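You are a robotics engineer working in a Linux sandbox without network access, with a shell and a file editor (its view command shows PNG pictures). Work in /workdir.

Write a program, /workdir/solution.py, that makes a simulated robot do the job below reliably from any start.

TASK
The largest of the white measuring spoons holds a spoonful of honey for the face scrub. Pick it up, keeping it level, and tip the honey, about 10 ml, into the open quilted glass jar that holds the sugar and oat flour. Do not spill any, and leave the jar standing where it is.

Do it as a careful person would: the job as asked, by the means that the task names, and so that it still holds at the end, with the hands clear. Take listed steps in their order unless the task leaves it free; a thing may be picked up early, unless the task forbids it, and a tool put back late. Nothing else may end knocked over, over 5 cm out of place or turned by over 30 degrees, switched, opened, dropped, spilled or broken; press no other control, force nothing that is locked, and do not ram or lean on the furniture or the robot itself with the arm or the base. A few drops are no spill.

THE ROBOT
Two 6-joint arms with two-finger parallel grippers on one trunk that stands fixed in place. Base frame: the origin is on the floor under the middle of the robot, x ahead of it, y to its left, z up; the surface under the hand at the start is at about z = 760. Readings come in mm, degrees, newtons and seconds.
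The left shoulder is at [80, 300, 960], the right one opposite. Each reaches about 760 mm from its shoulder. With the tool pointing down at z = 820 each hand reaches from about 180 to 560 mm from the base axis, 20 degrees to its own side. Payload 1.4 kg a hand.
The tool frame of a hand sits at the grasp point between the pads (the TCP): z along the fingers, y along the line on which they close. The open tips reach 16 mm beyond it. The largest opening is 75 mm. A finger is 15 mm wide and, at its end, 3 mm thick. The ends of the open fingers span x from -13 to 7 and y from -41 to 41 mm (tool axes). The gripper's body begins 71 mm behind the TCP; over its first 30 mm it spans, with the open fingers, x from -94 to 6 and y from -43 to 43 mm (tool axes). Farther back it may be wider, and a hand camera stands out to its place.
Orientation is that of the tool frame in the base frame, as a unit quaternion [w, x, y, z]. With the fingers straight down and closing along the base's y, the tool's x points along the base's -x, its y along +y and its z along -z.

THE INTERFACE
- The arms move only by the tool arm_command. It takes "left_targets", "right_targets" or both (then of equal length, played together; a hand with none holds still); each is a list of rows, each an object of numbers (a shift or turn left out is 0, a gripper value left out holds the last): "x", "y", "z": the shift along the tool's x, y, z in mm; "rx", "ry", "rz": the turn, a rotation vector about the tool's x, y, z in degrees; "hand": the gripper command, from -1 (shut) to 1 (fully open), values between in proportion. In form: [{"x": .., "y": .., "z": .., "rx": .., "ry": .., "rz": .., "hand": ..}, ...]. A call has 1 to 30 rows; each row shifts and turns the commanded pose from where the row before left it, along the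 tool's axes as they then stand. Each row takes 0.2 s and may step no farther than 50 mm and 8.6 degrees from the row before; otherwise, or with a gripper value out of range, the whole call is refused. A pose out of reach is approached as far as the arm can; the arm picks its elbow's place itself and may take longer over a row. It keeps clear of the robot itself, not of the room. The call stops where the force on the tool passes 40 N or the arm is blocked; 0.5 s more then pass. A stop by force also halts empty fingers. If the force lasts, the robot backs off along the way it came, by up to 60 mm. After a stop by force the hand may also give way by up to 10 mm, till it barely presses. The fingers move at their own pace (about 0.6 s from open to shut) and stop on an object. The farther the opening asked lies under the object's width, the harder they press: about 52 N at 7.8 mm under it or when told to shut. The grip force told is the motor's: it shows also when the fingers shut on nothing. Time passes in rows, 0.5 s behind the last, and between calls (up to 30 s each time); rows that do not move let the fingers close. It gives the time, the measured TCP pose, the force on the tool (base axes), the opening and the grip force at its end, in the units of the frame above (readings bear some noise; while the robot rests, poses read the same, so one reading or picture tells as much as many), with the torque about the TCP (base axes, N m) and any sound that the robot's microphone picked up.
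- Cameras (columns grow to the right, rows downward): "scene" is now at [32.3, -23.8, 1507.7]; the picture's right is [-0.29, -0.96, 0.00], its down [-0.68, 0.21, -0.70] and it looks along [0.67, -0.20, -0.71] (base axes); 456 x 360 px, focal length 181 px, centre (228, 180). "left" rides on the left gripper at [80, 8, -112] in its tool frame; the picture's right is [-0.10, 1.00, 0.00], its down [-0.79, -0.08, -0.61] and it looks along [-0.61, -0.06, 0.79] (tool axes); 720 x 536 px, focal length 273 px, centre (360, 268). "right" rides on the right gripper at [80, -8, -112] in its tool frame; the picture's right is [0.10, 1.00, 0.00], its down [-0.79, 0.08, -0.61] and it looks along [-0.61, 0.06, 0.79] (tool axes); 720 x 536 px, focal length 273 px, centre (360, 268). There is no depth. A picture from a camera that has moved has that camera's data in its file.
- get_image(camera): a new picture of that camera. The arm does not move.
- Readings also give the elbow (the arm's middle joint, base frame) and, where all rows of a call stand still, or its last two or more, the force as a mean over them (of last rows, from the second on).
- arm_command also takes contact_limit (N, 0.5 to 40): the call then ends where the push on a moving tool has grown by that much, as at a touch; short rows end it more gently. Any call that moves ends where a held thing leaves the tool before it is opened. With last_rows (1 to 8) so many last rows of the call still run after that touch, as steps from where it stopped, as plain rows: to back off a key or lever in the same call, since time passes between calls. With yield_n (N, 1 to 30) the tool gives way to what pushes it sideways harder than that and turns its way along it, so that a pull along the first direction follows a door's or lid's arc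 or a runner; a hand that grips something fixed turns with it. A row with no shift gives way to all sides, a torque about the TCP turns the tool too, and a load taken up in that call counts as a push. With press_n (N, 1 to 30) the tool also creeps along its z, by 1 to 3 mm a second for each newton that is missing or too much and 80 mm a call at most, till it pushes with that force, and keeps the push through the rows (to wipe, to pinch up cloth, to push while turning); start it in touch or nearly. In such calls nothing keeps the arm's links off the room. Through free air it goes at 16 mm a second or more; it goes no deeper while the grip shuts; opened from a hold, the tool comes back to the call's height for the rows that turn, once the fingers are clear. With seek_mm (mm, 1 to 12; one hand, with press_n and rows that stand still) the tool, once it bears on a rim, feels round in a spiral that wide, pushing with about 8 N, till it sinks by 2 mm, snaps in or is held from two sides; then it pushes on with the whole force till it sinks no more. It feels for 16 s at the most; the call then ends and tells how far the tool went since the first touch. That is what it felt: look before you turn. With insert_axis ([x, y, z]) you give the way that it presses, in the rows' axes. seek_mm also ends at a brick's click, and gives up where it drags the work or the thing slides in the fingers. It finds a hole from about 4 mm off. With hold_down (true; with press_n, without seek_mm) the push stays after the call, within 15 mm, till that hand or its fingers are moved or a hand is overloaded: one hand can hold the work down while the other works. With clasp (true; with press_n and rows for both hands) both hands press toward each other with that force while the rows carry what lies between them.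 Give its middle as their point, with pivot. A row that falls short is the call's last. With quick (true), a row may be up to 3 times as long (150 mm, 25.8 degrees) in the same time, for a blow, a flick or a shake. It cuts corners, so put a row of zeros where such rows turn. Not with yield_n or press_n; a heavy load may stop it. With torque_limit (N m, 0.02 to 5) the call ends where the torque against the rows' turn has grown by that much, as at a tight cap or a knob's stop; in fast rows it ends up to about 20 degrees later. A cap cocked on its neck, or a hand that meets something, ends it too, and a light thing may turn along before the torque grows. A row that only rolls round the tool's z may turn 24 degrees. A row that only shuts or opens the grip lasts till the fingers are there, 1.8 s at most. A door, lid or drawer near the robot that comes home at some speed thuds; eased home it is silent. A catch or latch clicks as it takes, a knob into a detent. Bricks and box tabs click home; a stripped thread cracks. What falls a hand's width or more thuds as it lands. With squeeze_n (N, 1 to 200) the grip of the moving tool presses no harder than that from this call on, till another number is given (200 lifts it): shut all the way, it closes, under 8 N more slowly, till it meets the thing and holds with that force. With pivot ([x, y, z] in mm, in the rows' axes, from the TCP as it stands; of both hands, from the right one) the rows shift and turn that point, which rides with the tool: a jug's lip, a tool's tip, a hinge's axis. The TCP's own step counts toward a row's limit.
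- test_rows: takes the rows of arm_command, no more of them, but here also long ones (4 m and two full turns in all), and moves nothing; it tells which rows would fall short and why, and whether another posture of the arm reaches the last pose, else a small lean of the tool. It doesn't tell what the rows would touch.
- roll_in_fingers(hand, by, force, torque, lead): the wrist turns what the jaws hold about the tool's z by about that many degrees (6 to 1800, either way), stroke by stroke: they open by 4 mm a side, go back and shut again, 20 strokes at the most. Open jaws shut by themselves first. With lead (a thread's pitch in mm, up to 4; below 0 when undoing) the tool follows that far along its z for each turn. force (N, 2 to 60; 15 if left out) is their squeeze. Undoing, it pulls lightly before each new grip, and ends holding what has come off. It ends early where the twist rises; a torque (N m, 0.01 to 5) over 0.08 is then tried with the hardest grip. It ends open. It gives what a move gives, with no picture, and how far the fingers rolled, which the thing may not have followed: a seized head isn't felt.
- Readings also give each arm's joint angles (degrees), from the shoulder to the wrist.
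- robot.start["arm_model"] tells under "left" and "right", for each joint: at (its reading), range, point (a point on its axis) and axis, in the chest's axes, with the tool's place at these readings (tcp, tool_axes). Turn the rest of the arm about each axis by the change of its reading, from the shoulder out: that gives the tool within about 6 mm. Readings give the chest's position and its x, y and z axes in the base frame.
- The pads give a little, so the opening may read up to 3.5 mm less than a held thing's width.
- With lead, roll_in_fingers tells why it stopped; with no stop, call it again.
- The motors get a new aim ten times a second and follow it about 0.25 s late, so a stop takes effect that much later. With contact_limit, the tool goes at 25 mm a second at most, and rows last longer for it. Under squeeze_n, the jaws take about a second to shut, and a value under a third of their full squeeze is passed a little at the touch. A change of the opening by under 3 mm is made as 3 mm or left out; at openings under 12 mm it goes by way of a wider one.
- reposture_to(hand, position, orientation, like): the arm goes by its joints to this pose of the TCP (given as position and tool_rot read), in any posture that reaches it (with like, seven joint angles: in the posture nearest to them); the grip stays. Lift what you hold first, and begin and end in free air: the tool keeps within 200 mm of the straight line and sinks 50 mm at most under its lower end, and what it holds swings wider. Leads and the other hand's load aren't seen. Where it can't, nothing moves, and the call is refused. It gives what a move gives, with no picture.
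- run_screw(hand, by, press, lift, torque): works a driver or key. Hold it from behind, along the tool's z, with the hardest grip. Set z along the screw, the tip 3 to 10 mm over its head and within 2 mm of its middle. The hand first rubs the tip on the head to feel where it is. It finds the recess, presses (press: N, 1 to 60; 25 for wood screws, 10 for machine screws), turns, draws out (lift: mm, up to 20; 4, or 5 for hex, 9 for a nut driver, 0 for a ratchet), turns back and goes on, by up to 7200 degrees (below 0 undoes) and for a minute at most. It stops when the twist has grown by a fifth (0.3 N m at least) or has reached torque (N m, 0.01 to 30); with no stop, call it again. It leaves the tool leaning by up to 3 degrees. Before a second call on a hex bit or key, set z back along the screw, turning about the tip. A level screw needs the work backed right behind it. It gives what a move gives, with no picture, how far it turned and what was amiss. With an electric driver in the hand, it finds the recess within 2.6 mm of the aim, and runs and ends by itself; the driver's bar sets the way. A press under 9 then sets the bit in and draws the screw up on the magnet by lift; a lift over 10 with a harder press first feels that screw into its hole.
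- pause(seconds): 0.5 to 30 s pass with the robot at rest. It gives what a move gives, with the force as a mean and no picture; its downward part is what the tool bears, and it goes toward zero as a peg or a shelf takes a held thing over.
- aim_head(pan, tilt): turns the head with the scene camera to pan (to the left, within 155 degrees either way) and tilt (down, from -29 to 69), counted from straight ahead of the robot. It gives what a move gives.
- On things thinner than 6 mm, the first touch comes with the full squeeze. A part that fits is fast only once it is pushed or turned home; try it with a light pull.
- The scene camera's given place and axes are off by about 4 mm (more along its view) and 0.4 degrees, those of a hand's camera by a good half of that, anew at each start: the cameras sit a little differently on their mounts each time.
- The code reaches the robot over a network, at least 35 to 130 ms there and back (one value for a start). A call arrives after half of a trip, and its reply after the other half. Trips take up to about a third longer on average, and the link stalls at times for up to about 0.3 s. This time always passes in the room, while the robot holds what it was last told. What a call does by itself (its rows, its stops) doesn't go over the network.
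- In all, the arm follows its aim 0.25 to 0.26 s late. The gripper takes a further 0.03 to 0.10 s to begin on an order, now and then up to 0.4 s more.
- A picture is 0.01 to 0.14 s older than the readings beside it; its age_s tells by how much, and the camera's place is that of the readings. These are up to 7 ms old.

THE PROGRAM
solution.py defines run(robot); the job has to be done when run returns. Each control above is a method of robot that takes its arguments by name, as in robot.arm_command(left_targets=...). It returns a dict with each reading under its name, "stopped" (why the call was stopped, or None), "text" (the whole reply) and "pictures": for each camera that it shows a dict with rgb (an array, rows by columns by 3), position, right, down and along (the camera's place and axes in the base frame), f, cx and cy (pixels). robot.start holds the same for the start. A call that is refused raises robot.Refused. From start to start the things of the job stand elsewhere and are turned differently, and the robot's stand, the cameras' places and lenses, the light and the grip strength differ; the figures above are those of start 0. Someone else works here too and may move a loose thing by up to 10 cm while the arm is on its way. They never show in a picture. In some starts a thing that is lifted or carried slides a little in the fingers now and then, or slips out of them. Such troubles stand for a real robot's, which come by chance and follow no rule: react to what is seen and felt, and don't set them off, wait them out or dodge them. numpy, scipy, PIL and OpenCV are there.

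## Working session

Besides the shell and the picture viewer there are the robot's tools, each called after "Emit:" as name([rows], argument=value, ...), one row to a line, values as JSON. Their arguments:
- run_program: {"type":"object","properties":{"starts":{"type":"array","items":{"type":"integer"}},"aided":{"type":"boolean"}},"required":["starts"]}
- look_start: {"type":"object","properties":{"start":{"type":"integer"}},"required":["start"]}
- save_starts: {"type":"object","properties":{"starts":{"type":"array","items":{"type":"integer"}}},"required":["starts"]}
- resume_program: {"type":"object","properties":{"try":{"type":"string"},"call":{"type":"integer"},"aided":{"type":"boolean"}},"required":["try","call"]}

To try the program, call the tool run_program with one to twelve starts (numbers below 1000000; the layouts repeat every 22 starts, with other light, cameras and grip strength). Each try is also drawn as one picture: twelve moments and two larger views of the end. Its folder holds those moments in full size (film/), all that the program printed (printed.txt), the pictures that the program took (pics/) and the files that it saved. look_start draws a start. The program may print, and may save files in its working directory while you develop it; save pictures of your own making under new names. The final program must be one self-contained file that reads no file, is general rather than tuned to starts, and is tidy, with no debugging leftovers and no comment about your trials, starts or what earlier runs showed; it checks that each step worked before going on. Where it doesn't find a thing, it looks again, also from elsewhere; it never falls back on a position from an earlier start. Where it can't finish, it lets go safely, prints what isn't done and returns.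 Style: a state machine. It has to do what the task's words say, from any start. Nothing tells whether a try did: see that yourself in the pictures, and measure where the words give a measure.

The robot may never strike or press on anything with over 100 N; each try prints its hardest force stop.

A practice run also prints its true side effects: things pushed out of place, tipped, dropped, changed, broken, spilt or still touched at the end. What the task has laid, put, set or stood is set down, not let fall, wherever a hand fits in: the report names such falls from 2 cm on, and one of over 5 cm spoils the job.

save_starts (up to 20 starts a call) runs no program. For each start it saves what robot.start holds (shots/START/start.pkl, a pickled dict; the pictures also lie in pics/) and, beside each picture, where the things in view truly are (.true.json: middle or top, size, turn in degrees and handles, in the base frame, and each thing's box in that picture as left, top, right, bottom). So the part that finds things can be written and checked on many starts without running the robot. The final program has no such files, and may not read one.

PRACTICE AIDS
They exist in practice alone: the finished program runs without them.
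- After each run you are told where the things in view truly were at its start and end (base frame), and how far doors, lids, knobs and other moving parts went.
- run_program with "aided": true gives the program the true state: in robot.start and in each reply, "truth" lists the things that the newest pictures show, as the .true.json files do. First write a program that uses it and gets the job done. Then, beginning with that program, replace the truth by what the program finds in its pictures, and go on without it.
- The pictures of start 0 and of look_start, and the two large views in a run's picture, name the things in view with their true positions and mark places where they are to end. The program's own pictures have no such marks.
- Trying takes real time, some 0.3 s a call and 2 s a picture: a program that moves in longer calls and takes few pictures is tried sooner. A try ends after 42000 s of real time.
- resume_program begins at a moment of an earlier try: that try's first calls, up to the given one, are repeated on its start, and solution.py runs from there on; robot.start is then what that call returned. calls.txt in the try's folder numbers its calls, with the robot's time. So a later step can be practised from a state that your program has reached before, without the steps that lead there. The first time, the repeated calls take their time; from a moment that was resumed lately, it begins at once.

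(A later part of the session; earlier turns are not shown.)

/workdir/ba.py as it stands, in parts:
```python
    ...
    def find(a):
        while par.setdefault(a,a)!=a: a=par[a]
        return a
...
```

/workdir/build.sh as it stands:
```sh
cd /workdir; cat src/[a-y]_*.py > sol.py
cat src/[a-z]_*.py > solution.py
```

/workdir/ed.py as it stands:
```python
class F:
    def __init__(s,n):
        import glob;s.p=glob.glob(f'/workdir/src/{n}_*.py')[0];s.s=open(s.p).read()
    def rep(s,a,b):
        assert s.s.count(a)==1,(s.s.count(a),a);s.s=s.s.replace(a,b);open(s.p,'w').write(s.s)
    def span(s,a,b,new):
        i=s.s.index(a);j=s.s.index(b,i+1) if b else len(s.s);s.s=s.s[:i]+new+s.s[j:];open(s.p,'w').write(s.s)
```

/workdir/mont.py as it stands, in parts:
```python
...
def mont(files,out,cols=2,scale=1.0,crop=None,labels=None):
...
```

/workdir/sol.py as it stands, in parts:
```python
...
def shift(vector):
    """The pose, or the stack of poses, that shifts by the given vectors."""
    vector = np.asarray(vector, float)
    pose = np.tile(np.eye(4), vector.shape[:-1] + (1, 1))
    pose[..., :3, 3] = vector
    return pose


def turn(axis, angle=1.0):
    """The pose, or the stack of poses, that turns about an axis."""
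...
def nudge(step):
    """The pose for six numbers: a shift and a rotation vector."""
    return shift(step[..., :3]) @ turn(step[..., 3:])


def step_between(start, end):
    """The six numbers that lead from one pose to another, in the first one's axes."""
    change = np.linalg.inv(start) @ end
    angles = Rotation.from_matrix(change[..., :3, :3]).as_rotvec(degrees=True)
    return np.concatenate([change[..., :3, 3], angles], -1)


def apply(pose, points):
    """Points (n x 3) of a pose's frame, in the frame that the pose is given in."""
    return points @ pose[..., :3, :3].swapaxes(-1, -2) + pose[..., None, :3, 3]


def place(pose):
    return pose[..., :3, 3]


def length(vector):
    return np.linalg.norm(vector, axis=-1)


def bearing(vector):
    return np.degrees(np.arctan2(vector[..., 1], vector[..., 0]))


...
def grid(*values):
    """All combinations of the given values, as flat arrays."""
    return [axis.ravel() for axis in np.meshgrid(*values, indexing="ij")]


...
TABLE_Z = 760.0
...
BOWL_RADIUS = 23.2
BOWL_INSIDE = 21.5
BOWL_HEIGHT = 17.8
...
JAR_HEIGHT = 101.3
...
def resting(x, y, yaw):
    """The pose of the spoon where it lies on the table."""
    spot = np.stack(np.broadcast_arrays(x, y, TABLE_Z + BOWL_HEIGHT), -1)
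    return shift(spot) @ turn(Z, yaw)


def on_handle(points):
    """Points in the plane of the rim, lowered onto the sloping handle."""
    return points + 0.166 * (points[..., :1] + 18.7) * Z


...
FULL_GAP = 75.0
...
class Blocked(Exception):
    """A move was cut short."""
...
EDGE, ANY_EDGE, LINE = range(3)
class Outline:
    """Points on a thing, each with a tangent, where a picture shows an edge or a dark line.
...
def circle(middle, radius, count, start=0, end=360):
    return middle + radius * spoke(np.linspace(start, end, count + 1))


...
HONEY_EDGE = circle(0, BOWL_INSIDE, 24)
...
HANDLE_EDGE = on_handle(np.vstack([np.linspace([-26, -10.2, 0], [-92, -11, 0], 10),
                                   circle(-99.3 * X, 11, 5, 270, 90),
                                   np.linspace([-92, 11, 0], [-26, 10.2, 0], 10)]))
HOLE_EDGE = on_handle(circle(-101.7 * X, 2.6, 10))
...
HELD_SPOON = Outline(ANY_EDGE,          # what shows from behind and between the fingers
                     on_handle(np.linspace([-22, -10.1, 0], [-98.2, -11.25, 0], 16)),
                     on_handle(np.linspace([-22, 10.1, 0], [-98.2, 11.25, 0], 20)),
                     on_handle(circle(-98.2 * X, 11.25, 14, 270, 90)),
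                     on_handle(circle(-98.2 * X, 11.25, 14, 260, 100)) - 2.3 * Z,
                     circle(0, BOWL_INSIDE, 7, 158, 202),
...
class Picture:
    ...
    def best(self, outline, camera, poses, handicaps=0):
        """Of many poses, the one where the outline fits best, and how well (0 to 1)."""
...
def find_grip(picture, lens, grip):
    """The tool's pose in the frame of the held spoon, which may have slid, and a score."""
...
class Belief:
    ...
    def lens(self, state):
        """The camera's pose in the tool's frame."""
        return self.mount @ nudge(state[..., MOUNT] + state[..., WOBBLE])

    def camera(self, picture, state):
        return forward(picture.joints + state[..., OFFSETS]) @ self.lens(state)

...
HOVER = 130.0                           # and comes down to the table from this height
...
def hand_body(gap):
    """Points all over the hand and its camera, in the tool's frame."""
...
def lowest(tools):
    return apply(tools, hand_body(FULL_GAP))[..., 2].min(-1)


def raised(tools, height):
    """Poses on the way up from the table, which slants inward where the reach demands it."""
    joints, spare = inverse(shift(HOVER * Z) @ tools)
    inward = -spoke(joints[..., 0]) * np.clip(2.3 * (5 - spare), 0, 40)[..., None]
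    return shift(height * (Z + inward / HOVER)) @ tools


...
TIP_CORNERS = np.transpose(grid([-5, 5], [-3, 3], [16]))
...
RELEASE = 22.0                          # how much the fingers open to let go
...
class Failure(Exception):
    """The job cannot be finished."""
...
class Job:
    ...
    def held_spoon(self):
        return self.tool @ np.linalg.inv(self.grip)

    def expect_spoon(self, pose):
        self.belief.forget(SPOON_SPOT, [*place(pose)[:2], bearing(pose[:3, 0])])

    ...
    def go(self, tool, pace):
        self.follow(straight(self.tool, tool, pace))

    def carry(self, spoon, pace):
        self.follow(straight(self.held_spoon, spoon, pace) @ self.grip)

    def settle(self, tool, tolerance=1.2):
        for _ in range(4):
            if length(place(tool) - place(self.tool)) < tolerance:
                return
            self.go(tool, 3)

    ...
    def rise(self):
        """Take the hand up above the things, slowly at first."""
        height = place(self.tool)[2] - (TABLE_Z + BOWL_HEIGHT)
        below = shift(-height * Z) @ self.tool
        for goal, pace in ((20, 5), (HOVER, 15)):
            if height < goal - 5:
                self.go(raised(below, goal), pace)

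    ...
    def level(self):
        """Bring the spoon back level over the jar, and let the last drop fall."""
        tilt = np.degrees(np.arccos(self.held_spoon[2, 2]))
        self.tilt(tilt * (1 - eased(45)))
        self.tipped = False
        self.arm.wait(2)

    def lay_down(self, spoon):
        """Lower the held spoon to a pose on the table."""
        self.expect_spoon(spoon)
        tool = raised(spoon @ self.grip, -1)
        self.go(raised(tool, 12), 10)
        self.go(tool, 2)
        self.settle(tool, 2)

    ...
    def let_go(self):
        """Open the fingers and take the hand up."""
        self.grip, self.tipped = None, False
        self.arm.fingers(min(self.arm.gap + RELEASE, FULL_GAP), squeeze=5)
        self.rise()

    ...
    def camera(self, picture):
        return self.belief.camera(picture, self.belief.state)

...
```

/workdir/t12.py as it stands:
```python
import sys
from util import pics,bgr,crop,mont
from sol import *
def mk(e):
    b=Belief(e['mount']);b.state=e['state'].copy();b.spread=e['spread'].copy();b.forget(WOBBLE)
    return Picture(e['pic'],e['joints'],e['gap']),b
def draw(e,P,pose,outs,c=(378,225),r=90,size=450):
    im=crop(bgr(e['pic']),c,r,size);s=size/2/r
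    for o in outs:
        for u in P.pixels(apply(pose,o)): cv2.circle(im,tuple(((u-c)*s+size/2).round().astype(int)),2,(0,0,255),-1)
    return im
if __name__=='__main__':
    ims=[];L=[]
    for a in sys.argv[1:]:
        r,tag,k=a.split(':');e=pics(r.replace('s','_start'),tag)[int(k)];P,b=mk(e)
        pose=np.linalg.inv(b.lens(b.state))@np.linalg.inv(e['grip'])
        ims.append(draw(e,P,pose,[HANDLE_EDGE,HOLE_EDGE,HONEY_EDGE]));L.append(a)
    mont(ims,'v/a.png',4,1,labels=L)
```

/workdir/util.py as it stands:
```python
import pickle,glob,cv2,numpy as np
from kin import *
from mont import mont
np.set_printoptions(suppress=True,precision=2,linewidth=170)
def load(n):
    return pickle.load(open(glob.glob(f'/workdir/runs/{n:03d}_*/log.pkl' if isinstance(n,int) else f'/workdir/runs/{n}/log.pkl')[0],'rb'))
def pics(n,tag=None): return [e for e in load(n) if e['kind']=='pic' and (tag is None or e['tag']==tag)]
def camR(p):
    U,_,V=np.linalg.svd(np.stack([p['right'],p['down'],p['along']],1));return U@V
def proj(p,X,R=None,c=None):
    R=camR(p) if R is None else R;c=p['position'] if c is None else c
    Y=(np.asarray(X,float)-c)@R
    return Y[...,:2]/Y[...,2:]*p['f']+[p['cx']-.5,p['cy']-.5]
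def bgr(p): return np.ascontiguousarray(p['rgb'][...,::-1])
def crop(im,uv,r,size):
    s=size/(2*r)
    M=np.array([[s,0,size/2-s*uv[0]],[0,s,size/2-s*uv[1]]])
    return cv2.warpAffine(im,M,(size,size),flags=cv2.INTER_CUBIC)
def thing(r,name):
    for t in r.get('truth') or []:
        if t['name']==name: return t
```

```bash
cd /workdir && python t12.py 014s1102:lift:0 014s1102:lift:1 014s1102:sight_jar:0 014s1102:aim:0 014s1102:tip:0 014s1102:tip:1 014s1102:tip:2 014s1102:tip:3; grep -h -o 'G0.[0-9]*' runs/014_*/trace.txt | tr '\n' ' '; grep -h -A1 '== aim' runs/014_*/trace.txt | grep -o 'T0.*'; grep -h -A1 '== inspect' runs/014_*/trace.txt | grep -o 'S0.*'
```

```text
G0.27 G0.19 G0.21 G0.18 G0.33 G0.32 G0.42 G0.40 G0.42 G0.44 G0.39 G0.37 G0.36 G0.34 G0.46 G0.52 G0.49 G0.47 G0.54 G0.48 G0.41 G0.48 G0.45 G0.53 G0.47 G0.52 G0.46 G0.45 G0.41 G0.40 G0.57 G0.54 G0.53 G0.48 G0.50 G0.49 G0.44 G0.51 G0.49 G0.56 G0.54 G0.44 G0.44 G0.49 G0.41 G0.43 G0.38 G0.43 G0.51 G0.49 T0.96
T0.98
T0.96
T0.82
T0.82
T0.96
S0.32 J0.72 (1.2)
S0.00 J0.67 (1.7)
S0.00 J0.67 (1.4)
S0.38 J0.70 (2.5)
S0.00 J0.61 (1.6)
S0.00 J0.67 (1.6)
```

View /workdir/v/a.png

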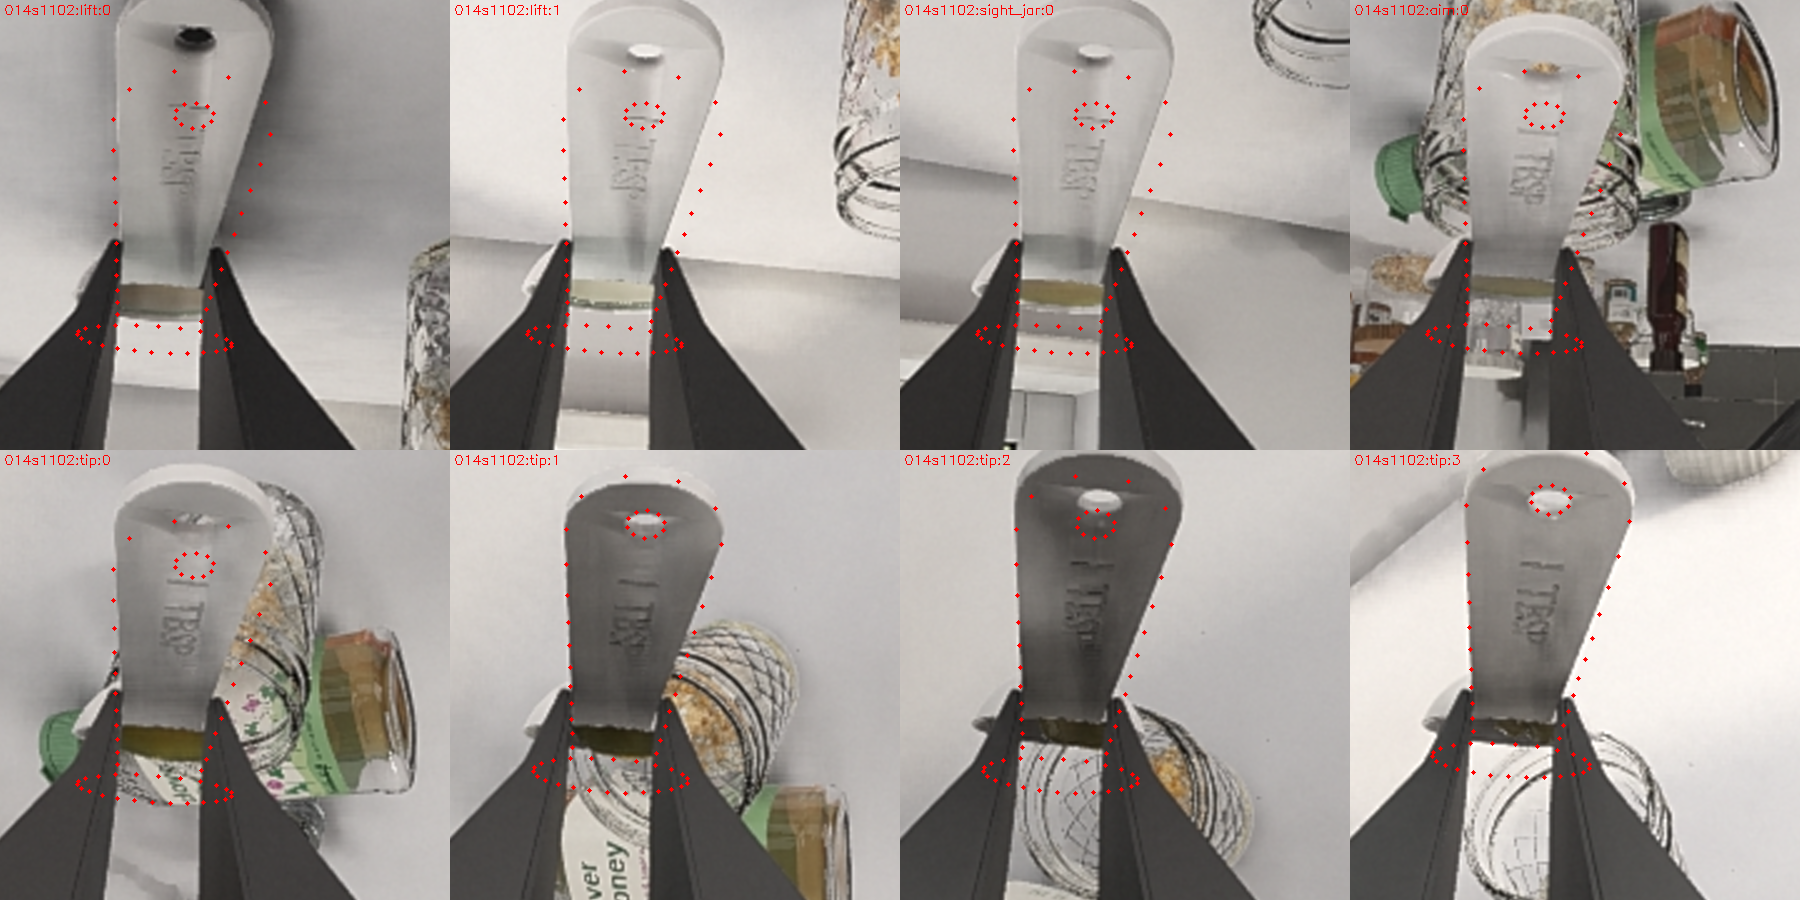

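```bash
cd /workdir && cat > t21.py <<'EOF'
from t12 import *
np.set_printoptions(suppress=True,precision=1,linewidth=170)
ims=[];L=[]
for r in sys.argv[1:]:
    E=pics(r.replace('s','_start'));k=[i for i,e in enumerate(E) if e['tag']=='lift'][0]
    for e in E[k-1:k+1]:
        P,b=mk(e);pose=np.linalg.inv(b.lens(b.state))@np.linalg.inv(E[k]['grip'])
        ims.append(draw(e,P,pose,[HANDLE_EDGE,HOLE_EDGE,HONEY_EDGE]));L.append(r+e['tag'])
mont(ims,'v/a.png',4,1,labels=L)
EOF
python t21.py 014s1102 014s1107; sed -n 22,40p runs/014_start1102/calls.txt | cut -c1-220
```

```text
22 54.1 s arm_command
23 55.1 s arm_command
24 56.2 s arm_command
25 57.2 s arm_command
26 58.3 s arm_command
27 58.4 s get_image
28 61.3 s arm_command
29 62.3 s arm_command
30 65.3 s arm_command
31 65.4 s get_image
32 70.3 s arm_command
33 70.4 s get_image
34 73.1 s arm_command
35 73.1 s get_image
36 78.7 s arm_command
37 79.8 s arm_command
38 79.9 s get_image
39 84.4 s arm_command
40 84.5 s get_image
```

View /workdir/v/a.png

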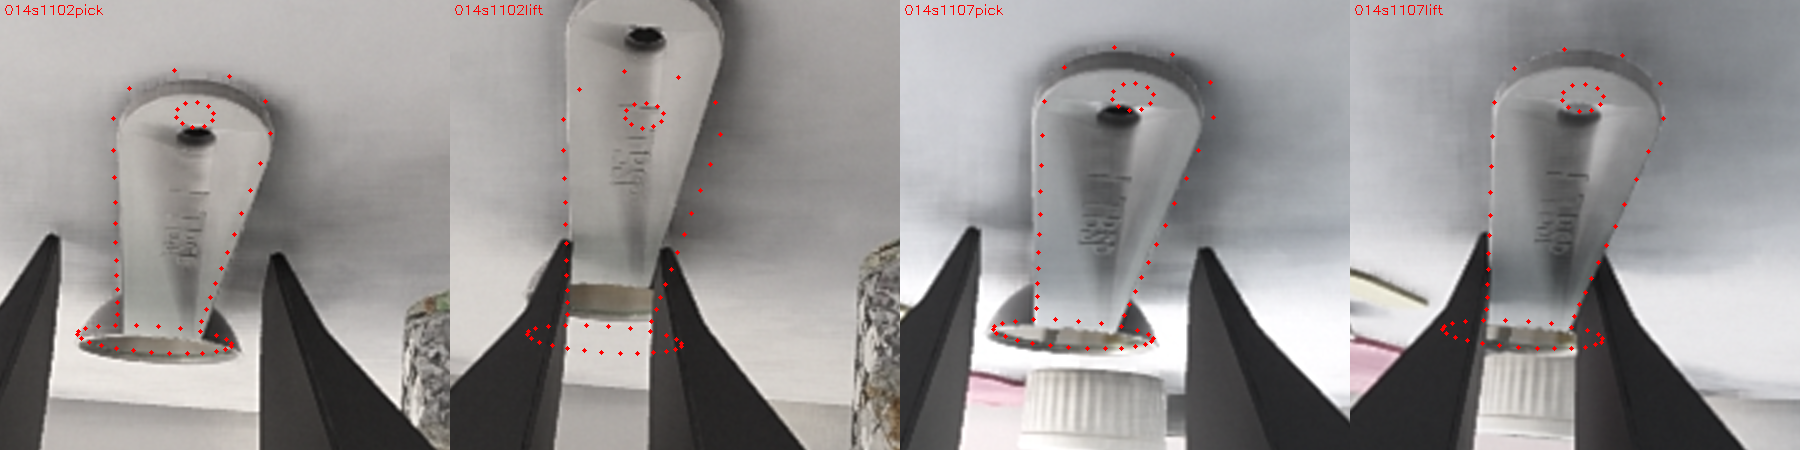

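```bash
cd /workdir && cat > t22.py <<'EOF'
import os;os.environ['OMP_NUM_THREADS']='1';os.environ['OPENBLAS_NUM_THREADS']='1'
from t12 import *
import glob,time,sol
from multiprocessing import Pool
cv2.setNumThreads(1)
np.set_printoptions(suppress=True,precision=1,linewidth=170)
def variant(order,hc):
    def fg(picture,lens,grip):
        pads = shift(place(grip) - 4 * Z)
        spoon, fine = np.linalg.inv(grip), np.linspace(-0.4, 0.4, 5)
        R=dict(s=(0, fine, 0, 0, 0, np.arange(-2.5, 2.6, 0.2)),l=(np.arange(-7, 7.1), 0, np.arange(-6, 6.1, 0.5), 0, np.arange(-10, 10.1, 1 / 3), 0),
               L=(np.arange(-12, 12.1,1.5), 0, np.arange(-11, 11.1, 0.5), 0, np.arange(-12, 12.1, .4), 0),f=(4 * fine, 0, 2*fine, 0, 2*fine, fine),
               m=(np.arange(-3,3.1,.5),0,np.arange(-1.5,1.6,.25),0,np.arange(-2,2.1,.25),0))
        for k in order:
            steps = np.transpose(grid(*R[k]));poses = spoon @ pads @ nudge(steps) @ np.linalg.inv(pads)
            spoon, score = picture.best(sol.HELD_SPOON, lens, poses, hc * length(steps))
        return np.linalg.inv(spoon), score
    return fg
V=[find_grip]+[variant(*(a.split(':')[0],float(a.split(':')[1]))) for a in sys.argv[1:]]
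def dev(a,b): return step_between(np.linalg.inv(a)@shift(-42*X),np.linalg.inv(b)@shift(-42*X))[[0,2,4]]
def job(d):
    E=[e for e in pics(d[5:]) if e['grip'] is not None and e['tag']!='fetch']
    if len(E)<5: return []
    rng=np.random.default_rng(0);out=[]
    for e in E[1:9:2]:
        P,b=mk(e);lens=b.lens(b.state);ref,s=find_grip(P,lens,e['grip'])
        if s<0.36: continue
        pads=shift(place(ref)-4*Z);pr=pads@nudge(rng.uniform(-1,1,6)*[8,.3,9,0,8,1])@np.linalg.inv(pads)@ref
        o=[]
        for f in V:
            g,s=f(P,lens,pr);g0,s0=f(P,lens,e['grip']);o.append([length(dev(ref,g)),s,length(dev(ref,g0)),s0])
        out.append(o)
    return out
with Pool(2) as p: R=np.array(sum(p.map(job,sorted(glob.glob('runs/01[234]*'))),[]))
for i,n in enumerate(['old']+sys.argv[1:]):
    r=R[:,i];bad=r[:,0]>4.5
    print(n,len(r),'pert bad',bad.sum(),'their scores',np.sort(r[bad,1]*100)[-6:].round(),'good min',np.sort(r[~bad,1]*100)[:4].round(),'med %.1f'%np.median(r[:,0]),'| plain worst',np.sort(r[:,2])[-4:])
EOF
time python t22.py sLsm:0.004 Lsm:0.004 LsLsm:0.004
```

```text
old 40 pert bad 26 their scores [35. 35. 37. 37. 39. 40.] good min [25. 36. 41. 41.] med 7.4 | plain worst [0. 0. 0. 0.]
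sLsm:0.004 40 pert bad 17 their scores [39. 40. 41. 41. 43. 48.] good min [36. 37. 38. 38.] med 3.8 | plain worst [3.6 3.8 5.6 9.8]
Lsm:0.004 40 pert bad 7 their scores [37. 38. 39. 40. 45. 51.] good min [33. 33. 35. 37.] med 2.1 | plain worst [6.5 8.7 9.  9.8]
LsLsm:0.004 40 pert bad 7 their scores [37. 39. 40. 47. 50. 56.] good min [33. 35. 36. 37.] med 1.6 | plain worst [6.9 7.5 8.7 9. ]
real	2m3.121s
user	3m13.749s
sys	0m25.090s
```

```bash
cd /workdir && cat > t23.py <<'EOF'
exec(open('t22.py').read().split('V=[find_grip]')[0])
def dev(a,b): return step_between(np.linalg.inv(a)@shift(-42*X),np.linalg.inv(b)@shift(-42*X))[[0,2,4]]
f=variant('LsLsm',0.004)
def job(d):
    E=[e for e in pics(d[5:]) if e['grip'] is not None and e['tag']!='fetch'];out=[]
    for e in E[1:9:2]:
        P,b=mk(e);lens=b.lens(b.state);ref,s=find_grip(P,lens,e['grip']);g,s2=f(P,lens,e['grip'])
        if length(dev(ref,g))>4.5:
            for gg,ss in((ref,s),(g,s2)): out.append((draw(e,P,np.linalg.inv(gg@lens),[HELD_SPOON.points]),'%s %s %.2f %s'%(d[5:],e['tag'],ss,dev(e['grip'],gg))))
    return out
with Pool(2) as p: R=sum(p.map(job,sorted(glob.glob('runs/01[234]*'))),[])[:12]
mont([r[0] for r in R],'v/a.png',4,1,labels=[r[1] for r in R])
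EOF
python t23.py
```

```text
(no output)
```

View /workdir/v/a.png

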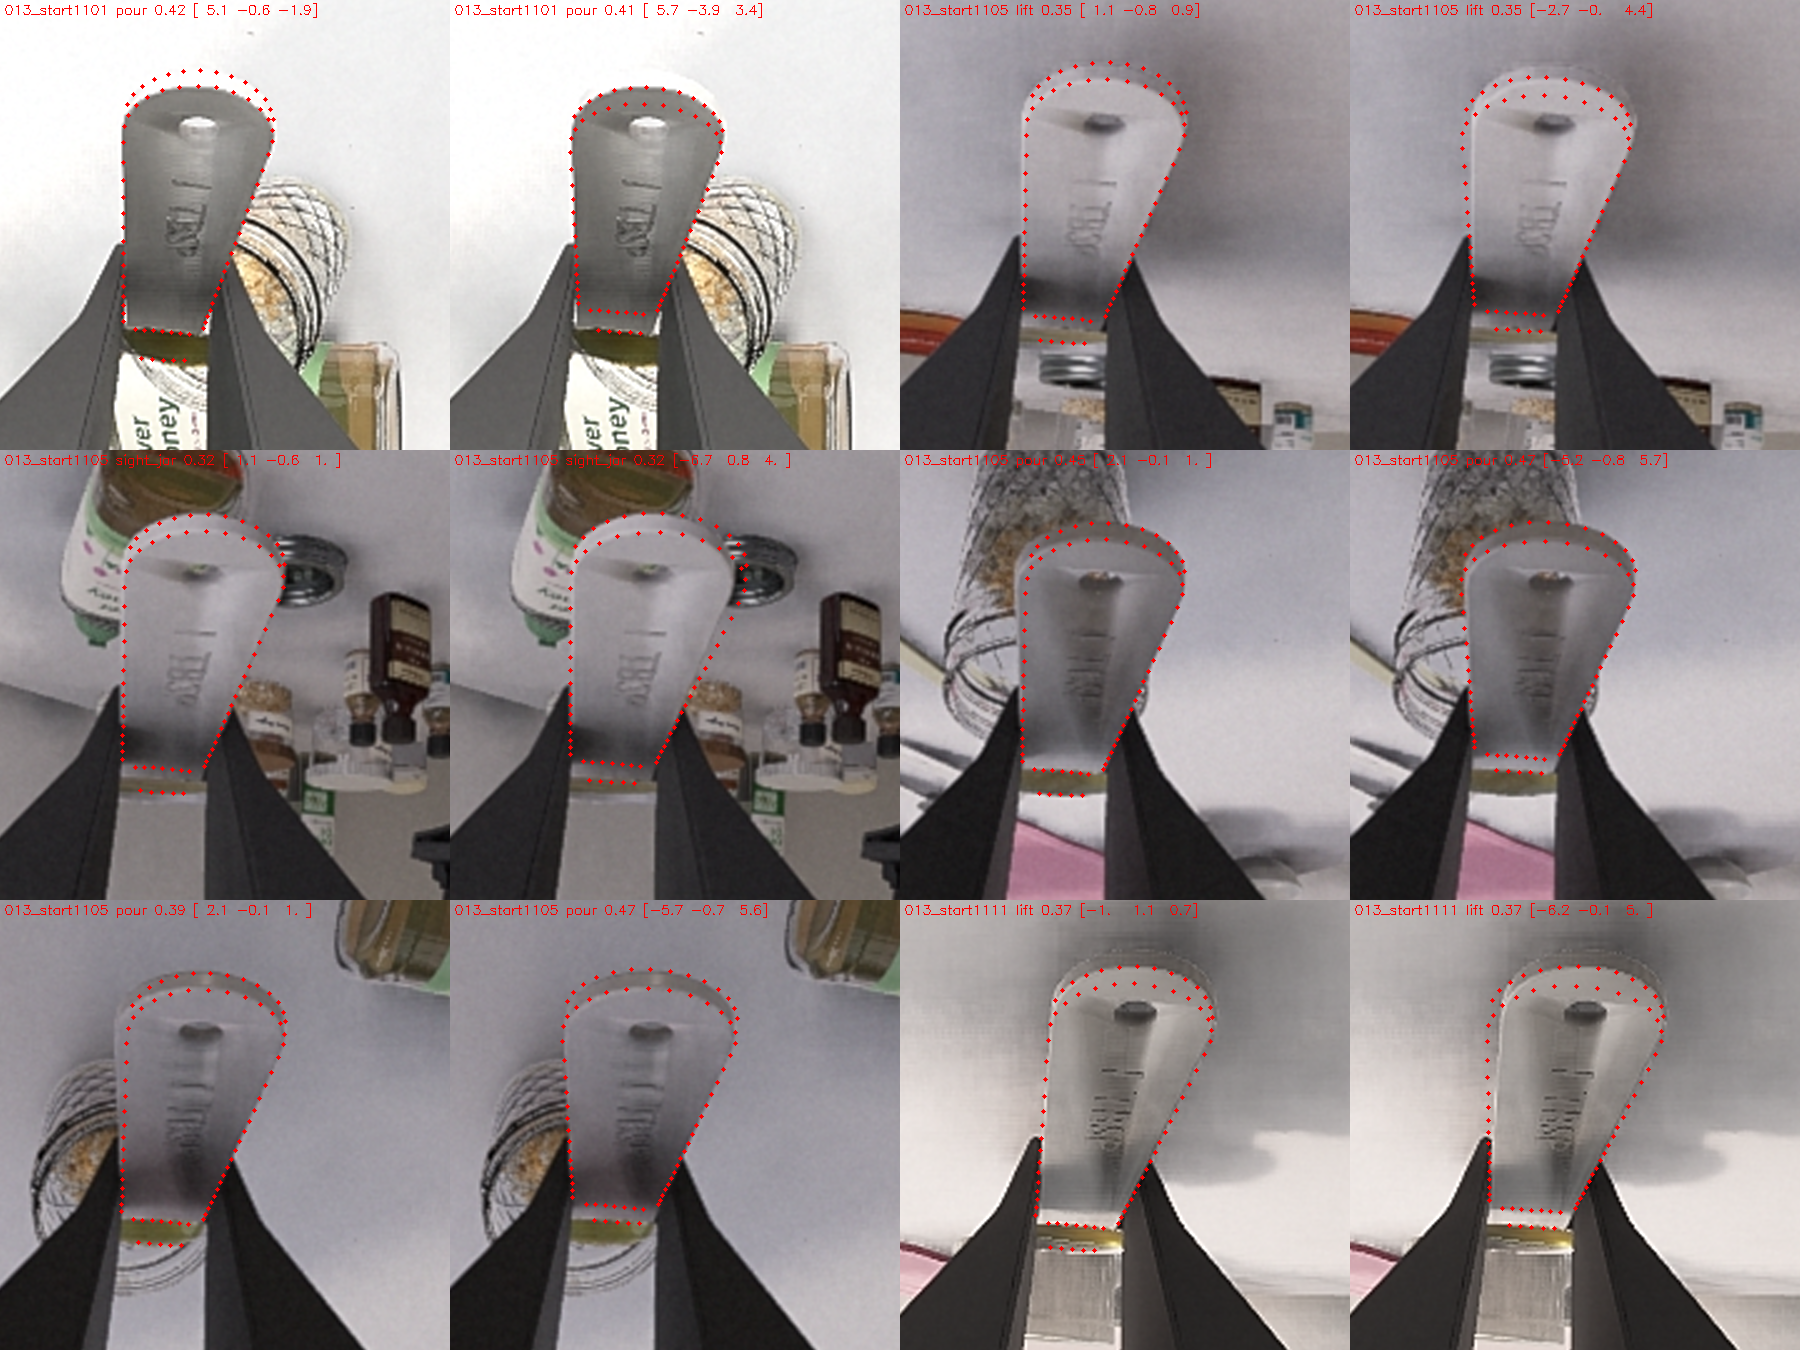

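```bash
cd /workdir && cat > t24.py <<'EOF'
exec(open('t22.py').read().split('V=[find_grip]')[0])
np.set_printoptions(precision=2)
D=[]
for d in sorted(glob.glob('runs/01[234]*')):
    E=[e for e in pics(d[5:]) if e['grip'] is not None and e['tag']!='fetch']
    for e in E[1:9:2]:
        P,b=mk(e);lens=b.lens(b.state);ref,s=find_grip(P,lens,e['grip'])
        if s>.35: D.append([P,lens,np.linalg.inv(ref),e])
PARTS=dict(
 sideA=(lambda a,b:on_handle(np.linspace([-24,-a,0],[-96,-b,0],14)),[10.1,11.2]),
 sideB=(lambda a,b:on_handle(np.linspace([-24,a,0],[-96,b,0],14)),[10.1,11.2]),
 top=(lambda x,r:on_handle(circle((x+r)*X,r,14,265,95)),[-109.45,11.25]),
 bot=(lambda t,r:on_handle(circle((-109.45+r)*X,r,14,260,100))-t*Z,[2.3,11.25]),
 hole=(lambda x,r,dz:on_handle(circle(x*X,r,12))-dz*Z,[-99.5,3.0,.5]),
 near=(lambda dz:circle(dz*Z,BOWL_INSIDE,7,158,202),[0]),
 far=(lambda dz:circle(dz*Z,BOWL_RADIUS,7,-15,28),[-.2]))
def sc(o): return np.mean([P.best(o,l,S)[1] for P,l,S,_ in D])
import itertools
for it in range(4):
    for n,(f,p) in PARTS.items():
        C=[np.add(p,d) for d in itertools.product(*[np.linspace(-.9,.9,7)*(1 if it<2 else .4)]*len(p))];s=[sc(Outline(ANY_EDGE,f(*c))) for c in C];p[:]=C[np.argmax(s)];print(n,np.array(p),'%.2f'%max(s),end=' | ')
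    O=Outline(ANY_EDGE,*[f(*p) for f,p in PARTS.values()])
    for d in D:
        pads=shift(-60*X)
        for R in ((np.arange(-2,2.1,.5),0,np.arange(-.6,.61,.15),0,np.arange(-1,1.1,.25),0),(0,np.linspace(-.4,.4,9),0,np.linspace(-2,2,5),0,np.linspace(-.6,.6,9))):
            d[2]=d[0].best(O,d[1],d[2]@pads@nudge(np.transpose(grid(*R)))@np.linalg.inv(pads))[0]
    print('\nALL',sc(O))
print(np.array([step_between(np.linalg.inv(d[3]['grip'])@shift(-42*X),d[2]@shift(-42*X)) for d in D[::3]]))
mont([draw(e,P,np.linalg.inv(l)@S,[O.points]) for P,l,S,e in D[::5][:8]],'v/a.png',4,1)
EOF
python t24.py
```

```text
sideA [10.1 11.2] 0.42 | sideB [10.1 11.2] 0.44 | top [-109.45   11.25] 0.46 | bot [ 2.3  11.25] 0.43 | hole [-100.4    2.7    0.2] 0.30 | near [-0.] 0.48 | far [-0.2] 0.50 | 
ALL 0.436444042444906
sideA [10.1 11.2] 0.43 | sideB [10.1 11.2] 0.45 | top [-109.45   11.25] 0.47 | bot [ 2.3  11.25] 0.44 | hole [-100.4    2.7    0.2] 0.32 | near [-0.] 0.48 | far [-0.2] 0.52 | 
ALL 0.4388986315024564
sideA [10.1 11.2] 0.44 | sideB [10.1 11.2] 0.44 | top [-109.33   11.37] 0.48 | bot [ 2.3  11.25] 0.44 | hole [-100.76    2.7    -0.04] 0.32 | near [-0.] 0.48 | far [-0.2] 0.53 | 
ALL 0.4418285919312069
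sideA [10.1 11.2] 0.44 | sideB [ 9.98 11.32] 0.44 | top [-109.33   11.37] 0.48 | bot [ 2.3  11.25] 0.45 | hole [-100.76    2.7    -0.04] 0.33 | near [-0.] 0.47 | far [-0.2] 0.54 | 
ALL 0.4439507066723727
[[ 4.51 -0.06 -0.84 -0.02 -1.47 -0.  ]
 [ 4.56 -0.55 -0.32  0.98 -1.94 -0.59]
 [ 2.06  0.36 -0.12 -0.99  1.01 -1.59]
 [-1.08  0.48  0.69 -0.99 -1.21  0.79]
 [-4.01  0.63 -0.08 -3.    1.48 -1.  ]
 [ 1.17 -0.07 -3.14 -0.02  2.75  0.2 ]
 [ 3.87 -0.4  -1.5   0.   -0.78 -0.55]
 [ 1.43 -0.26 -0.7   2.   -1.64 -0.07]
 [ 1.14  0.54  0.44 -2.    0.53 -0.09]
 [ 2.49  0.19  0.75  0.   -0.38  0.05]
 [-0.37  0.5  -0.31 -1.    0.33  0.3 ]
 [-0.12  0.46 -0.64 -2.   -0.08 -0.16]
 [-1.47  0.03 -0.43 -1.    0.22 -0.35]
 [ 0.51  0.14 -0.04  1.   -0.12  0.49]
 [ 0.   -0.2  -0.    1.    0.    0.  ]]
```

View /workdir/v/a.png

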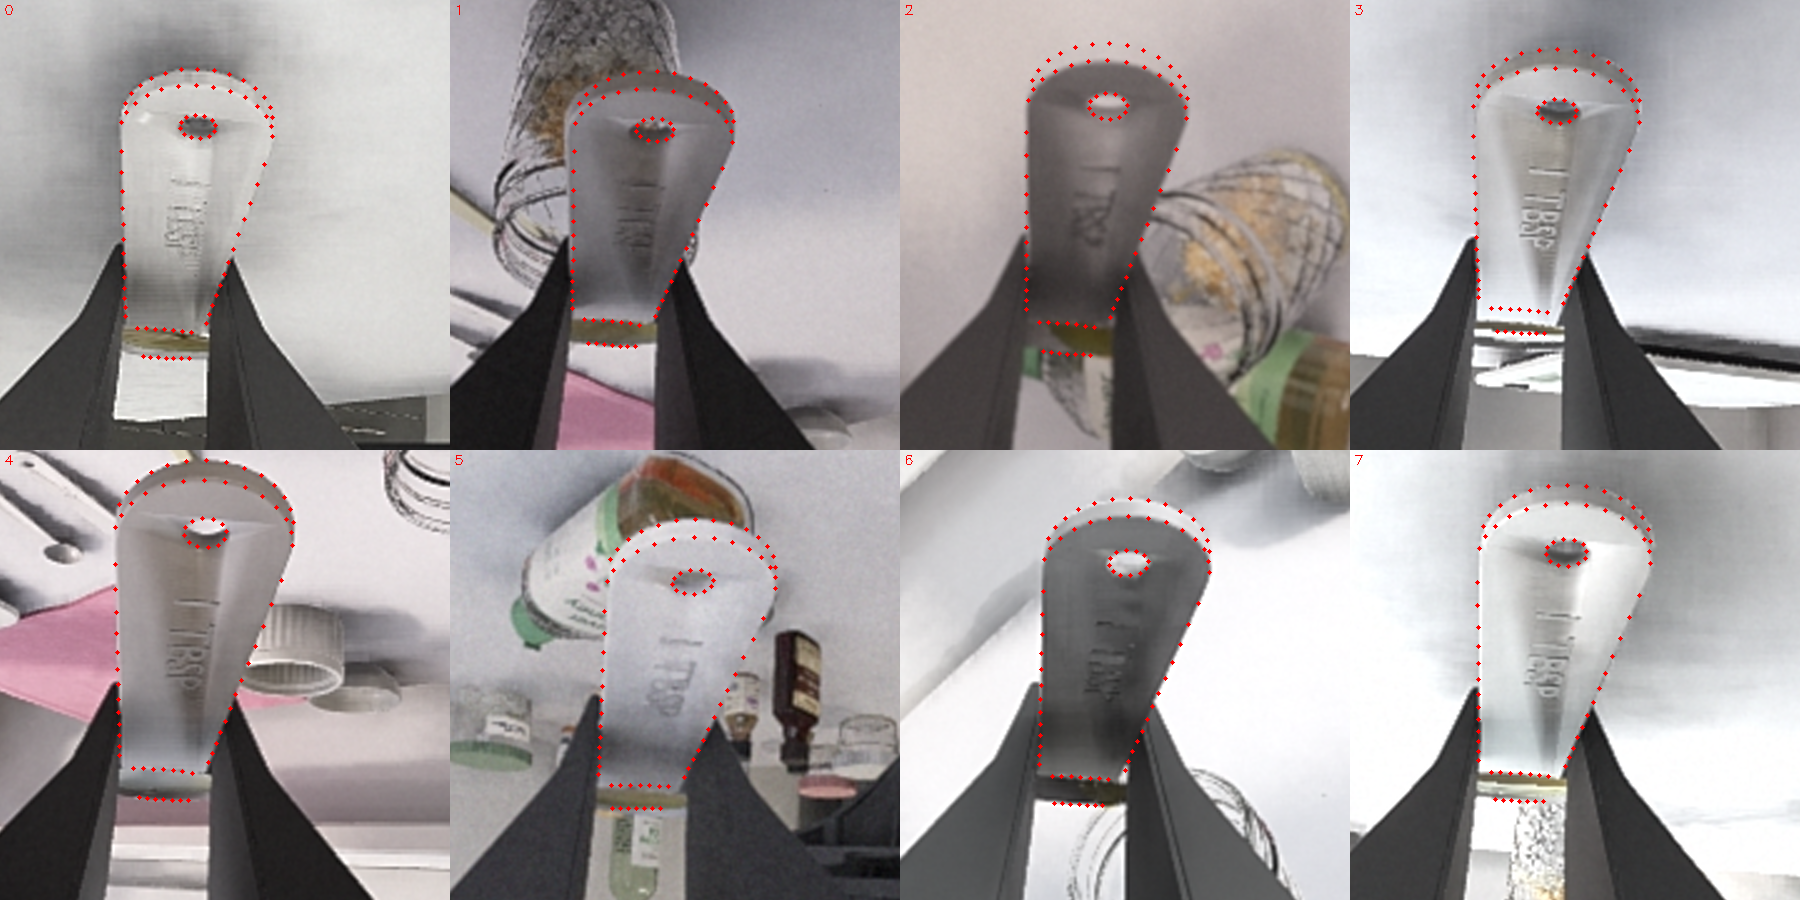

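```bash
cd /workdir && python - <<'EOF'
from ed import F
f=F('c')
f.span('HELD_SPOON =','JAR = Outline','''HELD_SPOON = Outline(ANY_EDGE,          # what shows from behind and between the fingers
                     on_handle(np.linspace([-24, -10.1, 0], [-96, -11.25, 0], 14)),
                     on_handle(np.linspace([-24, 10.1, 0], [-96, 11.25, 0], 14)),
                     on_handle(circle(-98.1 * X, 11.3, 14, 265, 95)),
                     on_handle(circle(-98.1 * X, 11.3, 14, 260, 100)) - 2.3 * Z,
                     on_handle(circle(-100.7 * X, 2.7, 14)),
                     circle(0, BOWL_INSIDE, 8, 158, 202),
                     circle(-0.2 * Z, BOWL_RADIUS, 5, -15, 28))
''')
f.span('def find_grip','def find_jar','''def find_grip(picture, lens, grip):
    """The tool's pose in the frame of the held spoon, which may have slid, and a score."""
    sliding = np.arange(-12, 13, 1.5), 0, np.arange(-11, 6, 0.5), 0, np.arange(-12, 12.1, 0.4), 0
    sideways = 0, np.linspace(-0.4, 0.4, 5), 0, 0, 0, np.arange(-2.4, 2.5, 0.2)
    fine = np.arange(-3, 3.1, 0.5), 0, np.arange(-1.5, 1.6, 0.25), 0, np.arange(-2, 2.1, 0.25), 0
    pads = shift(place(grip) - 4 * Z)
    finds = []
    for stages in ((sliding, sideways, fine), (sideways, sliding, sideways, fine)):
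        slide = np.zeros(6)
        for ranges in stages:
            slides = slide + np.transpose(grid(*ranges))
            spoons = np.linalg.inv(grip) @ pads @ nudge(slides) @ np.linalg.inv(pads)
            spoon, score = picture.best(HELD_SPOON, lens, spoons,
                                        0.013 * np.minimum(length(slides), 7))
            slide = step_between(pads, grip @ spoon @ pads)
        finds.append((np.linalg.inv(spoon), score))
    return max(finds, key=lambda find: find[1])


''')
EOF
sh build.sh; cat > t22b.py <<'EOF'
exec(open('t22.py').read().split('V=[find_grip]')[0])
def dev(a,b): return step_between(np.linalg.inv(a)@shift(-42*X),np.linalg.inv(b)@shift(-42*X))[[0,2,4]]
def job(d):
    E=[e for e in pics(d[5:]) if e['grip'] is not None and e['tag']!='fetch']
    if len(E)<5: return []
    rng=np.random.default_rng(0);out=[]
    for e in E[0:8:2]:
        P,b=mk(e);lens=b.lens(b.state);t=time.time();ref,s=find_grip(P,lens,E[0]['grip']);t=time.time()-t
        pads=shift(place(ref)-4*Z);pr=pads@nudge(rng.uniform(-1,1,6)*[6,.3,5,0,7,.7]-[0,0,4,0,0,0])@np.linalg.inv(pads)@ref
        g,s2=find_grip(P,lens,pr);out.append('%s %.2f (%s %.2f)'%(dev(E[0]['grip'],ref).round(),s,'ok' if length(dev(ref,g))<3 else dev(ref,g).round(),s2))
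    e=pics(d[5:],'survey')[1];P,b=mk(e)
    print(d[5:],*out,'empty %.2f'%find_grip(P,b.lens(b.state),E[0]['grip'])[1],'%.1fs'%t,sep=' | ',flush=True)
with Pool(2) as p: p.map(job,sorted(glob.glob('runs/01[234]*')))
EOF
python t22b.py
```

```text
013_start1101 | [ 3. -1. -1.] 0.43 (ok 0.39) | [ 3.  0. -1.] 0.36 (ok 0.32) | [ 2. -2.  2.] 0.32 (ok 0.28) | [ 3. -3.  2.] 0.34 (ok 0.31) | empty 0.12 | 1.1s
013_start1106 | [-2.  0. -1.] 0.47 ([ 3.  4. -7.] 0.32) | [-1. -1.  0.] 0.44 (ok 0.41) | [-1.  0. -1.] 0.41 (ok 0.35) | [-0.  0. -2.] 0.42 (ok 0.35) | empty 0.09 | 1.1s
013_start1105 | [-1.  1.  0.] 0.41 (ok 0.33) | [-1.  0.  1.] 0.28 ([-1.  4. -4.] 0.25) | [ 1.  1. -0.] 0.39 (ok 0.34) | [2. 0. 1.] 0.36 (ok 0.30) | empty 0.10 | 1.0s
013_start1111 | [-1.  1. -1.] 0.44 (ok 0.39) | [-4. -1.  2.] 0.35 ([ 1.  2. -2.] 0.38) | [-5. -1.  3.] 0.31 (ok 0.35) | [-3. -1.  1.] 0.31 (ok 0.24) | empty 0.08 | 1.0s
013_start1116 | [ 3. -1. -0.] 0.46 ([ 3. -1. -1.] 0.39) | [ 2. -2.  1.] 0.46 (ok 0.45) | [ 2. -1. -0.] 0.32 ([-1. -2.  3.] 0.27) | [ 3. -1. -0.] 0.39 (ok 0.35) | empty 0.11 | 1.0s
014_start1104 | [0. 1. 1.] 0.40 (ok 0.34) | [0. 1. 1.] 0.31 (ok 0.22) | [1. 0. 1.] 0.34 (ok 0.27) | [ 3.  1. -1.] 0.43 (ok 0.38) | empty 0.07 | 1.0s
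013_start1120 | [ 0. -1. -1.] 0.47 (ok 0.37) | [-0. -0. -0.] 0.51 (ok 0.44) | [-0. -1.  1.] 0.30 (ok 0.23) | [ 0. -1. -1.] 0.39 (ok 0.31) | empty 0.09 | 0.9s
014_start1107 | [1. 1. 0.] 0.44 (ok 0.37) | [ 2. -0.  1.] 0.41 ([-0.  4. -4.] 0.35) | [ 2.  1. -1.] 0.38 (ok 0.34) | [ 3.  1. -1.] 0.49 (ok 0.43) | empty 0.06 | 0.9s
014_start1102 | [  2. -11.  -2.] 0.39 (ok 0.35) | [  1. -11.   1.] 0.35 (ok 0.36) | [  1. -12.   4.] 0.31 ([-0. -4.  4.] 0.31) | [ -4. -12.   5.] 0.51 (ok 0.52) | empty 0.05 | 0.9s
014_start1108 | [ 0. -1. -1.] 0.50 (ok 0.42) | [-0. -0. -0.] 0.40 (ok 0.34) | [-1. -0. -0.] 0.38 (ok 0.31) | [-0. -0. -0.] 0.45 (ok 0.37) | empty 0.04 | 0.9s
014_start1109 | [ 0.  1. -1.] 0.48 (ok 0.40) | [ 0. -1. -1.] 0.42 ([ 1.  2. -3.] 0.39) | [-1. -0. -0.] 0.42 (ok 0.36) | [-0. -0. -1.] 0.45 (ok 0.38) | empty 0.08 | 0.9s
014_start1110 | [ 3.  2. -1.] 0.39 (ok 0.36) | [ 4.  1. -1.] 0.32 (ok 0.30) | [-2. -0.  4.] 0.31 ([ 7. -2. -1.] 0.27) | [ 4.  2. -1.] 0.45 (ok 0.41) | empty 0.11 | 0.9s
```

```bash
cd /workdir && python - <<'EOF'
from ed import F
f=F('e')
f.rep('def plan_put_down(','''def hold_depth(grip):
    """How far the fingertips reach below the top of the handle."""
    corners = apply(grip, TIP_CORNERS)
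    return (on_handle(corners * [1, 1, 0]) - corners)[:, 2].max()


def landing_grip(grip):
    """The tool's pose for laying the spoon down: bowl first, if the hand would meet the table."""
    toe = 10 * X - BOWL_HEIGHT * Z
    grips = shift(toe) @ turn(Y, np.arange(20)) @ shift(-toe) @ grip
    return grips[np.minimum(lowest(grips) + BOWL_HEIGHT, 4).argmax()]


def plan_put_down(''')
f.rep('''    swings, backs, sides, heights = grid(np.arange(-75, 76, 15), [-10, 25, 60], [-90, 90], [70, 100])
''','''    swings, backs, sides, heights = grid(np.arange(-75, 76, 15), [-10, 25, 60],
                                         [-90, 90], [70, 100])
''')
f.rep('''def lowest(tools):
    return apply(tools, hand_body(FULL_GAP))[..., 2].min(-1)
''','''def lowest(tools):
    return apply(tools, hand_body(FULL_GAP))[..., 2].min(-1)


def lowest_behind_tips(tools):
    body = hand_body(FULL_GAP)
    return apply(tools, body[body[:, 2] < -30])[..., 2].min(-1)
''')
f.rep("np.minimum(lowest(grips) + BOWL_HEIGHT, 4).argmax()","np.minimum(lowest_behind_tips(grips) + BOWL_HEIGHT, 13).argmax()")
f=F('f')
f.span('    def lay_down(','    def let_go(','''    def lay_down(self, spoon):
        """Lower the held spoon to a pose on the table."""
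        self.expect_spoon(spoon)
        tool = raised(spoon @ landing_grip(self.grip), -1)
        self.go(raised(tool, 12), 10)
        self.go(tool, 2)
        self.settle(tool, 2)

    def put_spoon_away(self):
        """Lay the held spoon on a free part of the table."""
        if self.tipped:
            self.level()
        x, y, z = place(self.held_spoon)
        goal = resting(x, y, bearing(self.held_spoon[:3, 0]))
        if z > TABLE_Z + JAR_HEIGHT / 2:
            grip = landing_grip(self.grip)
            goal = plan_put_down(self.room, self.spoon, grip, self.arm.gap + RELEASE)
            self.rise()
            self.carry(raised(goal @ grip, HOVER) @ np.linalg.inv(self.grip), 15)
        self.lay_down(goal)

''')
f.span('        grip, score = find_grip(','    def camera(self','''        grip, score = find_grip(picture, lens, self.grip)
        if score > HELD_SCORE and length(step_between(self.grip, grip)) > 3.5:
            self.grip = grip
        if hold_depth(self.grip) < 4.5 and not self.tipped and self.visits["pick"] < 4:
            raise Blocked("the spoon has slid to the fingertips")

''')
f.span('GOOD_FIND = 0.42','class Failure','''FIND_SCORE = 0.42           # the least score for a thing looked for anywhere,
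FOLLOW_SCORE = 0.3          # for the spoon where it is known to lie,
HELD_SCORE = 0.2            # for the spoon in the hand,
FOOT_SCORE = 0.72           # and for the jar's foot


''')
f.s=f.s.replace('GOOD_FIND','FIND_SCORE').replace('GOOD_MATCH','FOLLOW_SCORE').replace('[1] > 0.72','[1] > FOOT_SCORE')
f.rep('        self.pours = 0\n','        self.visits = Counter()     # how often each state has been entered\n')
f.rep('        self.pours += 1\n','')
f.s=f.s.replace('self.pours','self.visits["tip"]')
f.rep('''                return state
        raise Failure("the hand cannot''','''                self.dead_end = False
                return state
        if not self.dead_end:
            self.dead_end = True
            return self.relocate
        raise Failure("the hand cannot''')
f.rep('        self.tipped = False  ','        self.dead_end = False       # whether the last choice found no way to the spoon\n        self.tipped = False  ')
f.rep('''            try:
                state = state()''','''            job.visits[state.__name__] += 1
            try:
                state = state()''')
f.rep('print("A move was cut short:", trouble)','print(f"Trouble in {state.__name__}: {trouble}")')
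f=F('a')
f.rep('from contextlib','from collections import Counter\nfrom contextlib')
f=F('b')
f.rep('"""A move was cut short."""','"""A step was cut short."""')
f=F('z')
f.rep("    setattr(Job, n, g)","    g.__name__ = n; setattr(Job, n, g)")
f.rep("        if CUR.get('rel') is not None and (abs","        if CUR.get('rel') is not None and CUR.get('g') is j.grip and (abs")
f.rep("        CUR['rel'] = rel","        CUR['rel'] = rel; CUR['g'] = j.grip")
f.rep("> [5, 5, 5, 3.5]","> [9, 9, 5, 3.5]")
EOF
sh build.sh; python -c "import solution"; awk 'length>100' sol.py
```

```text
(no output)
```

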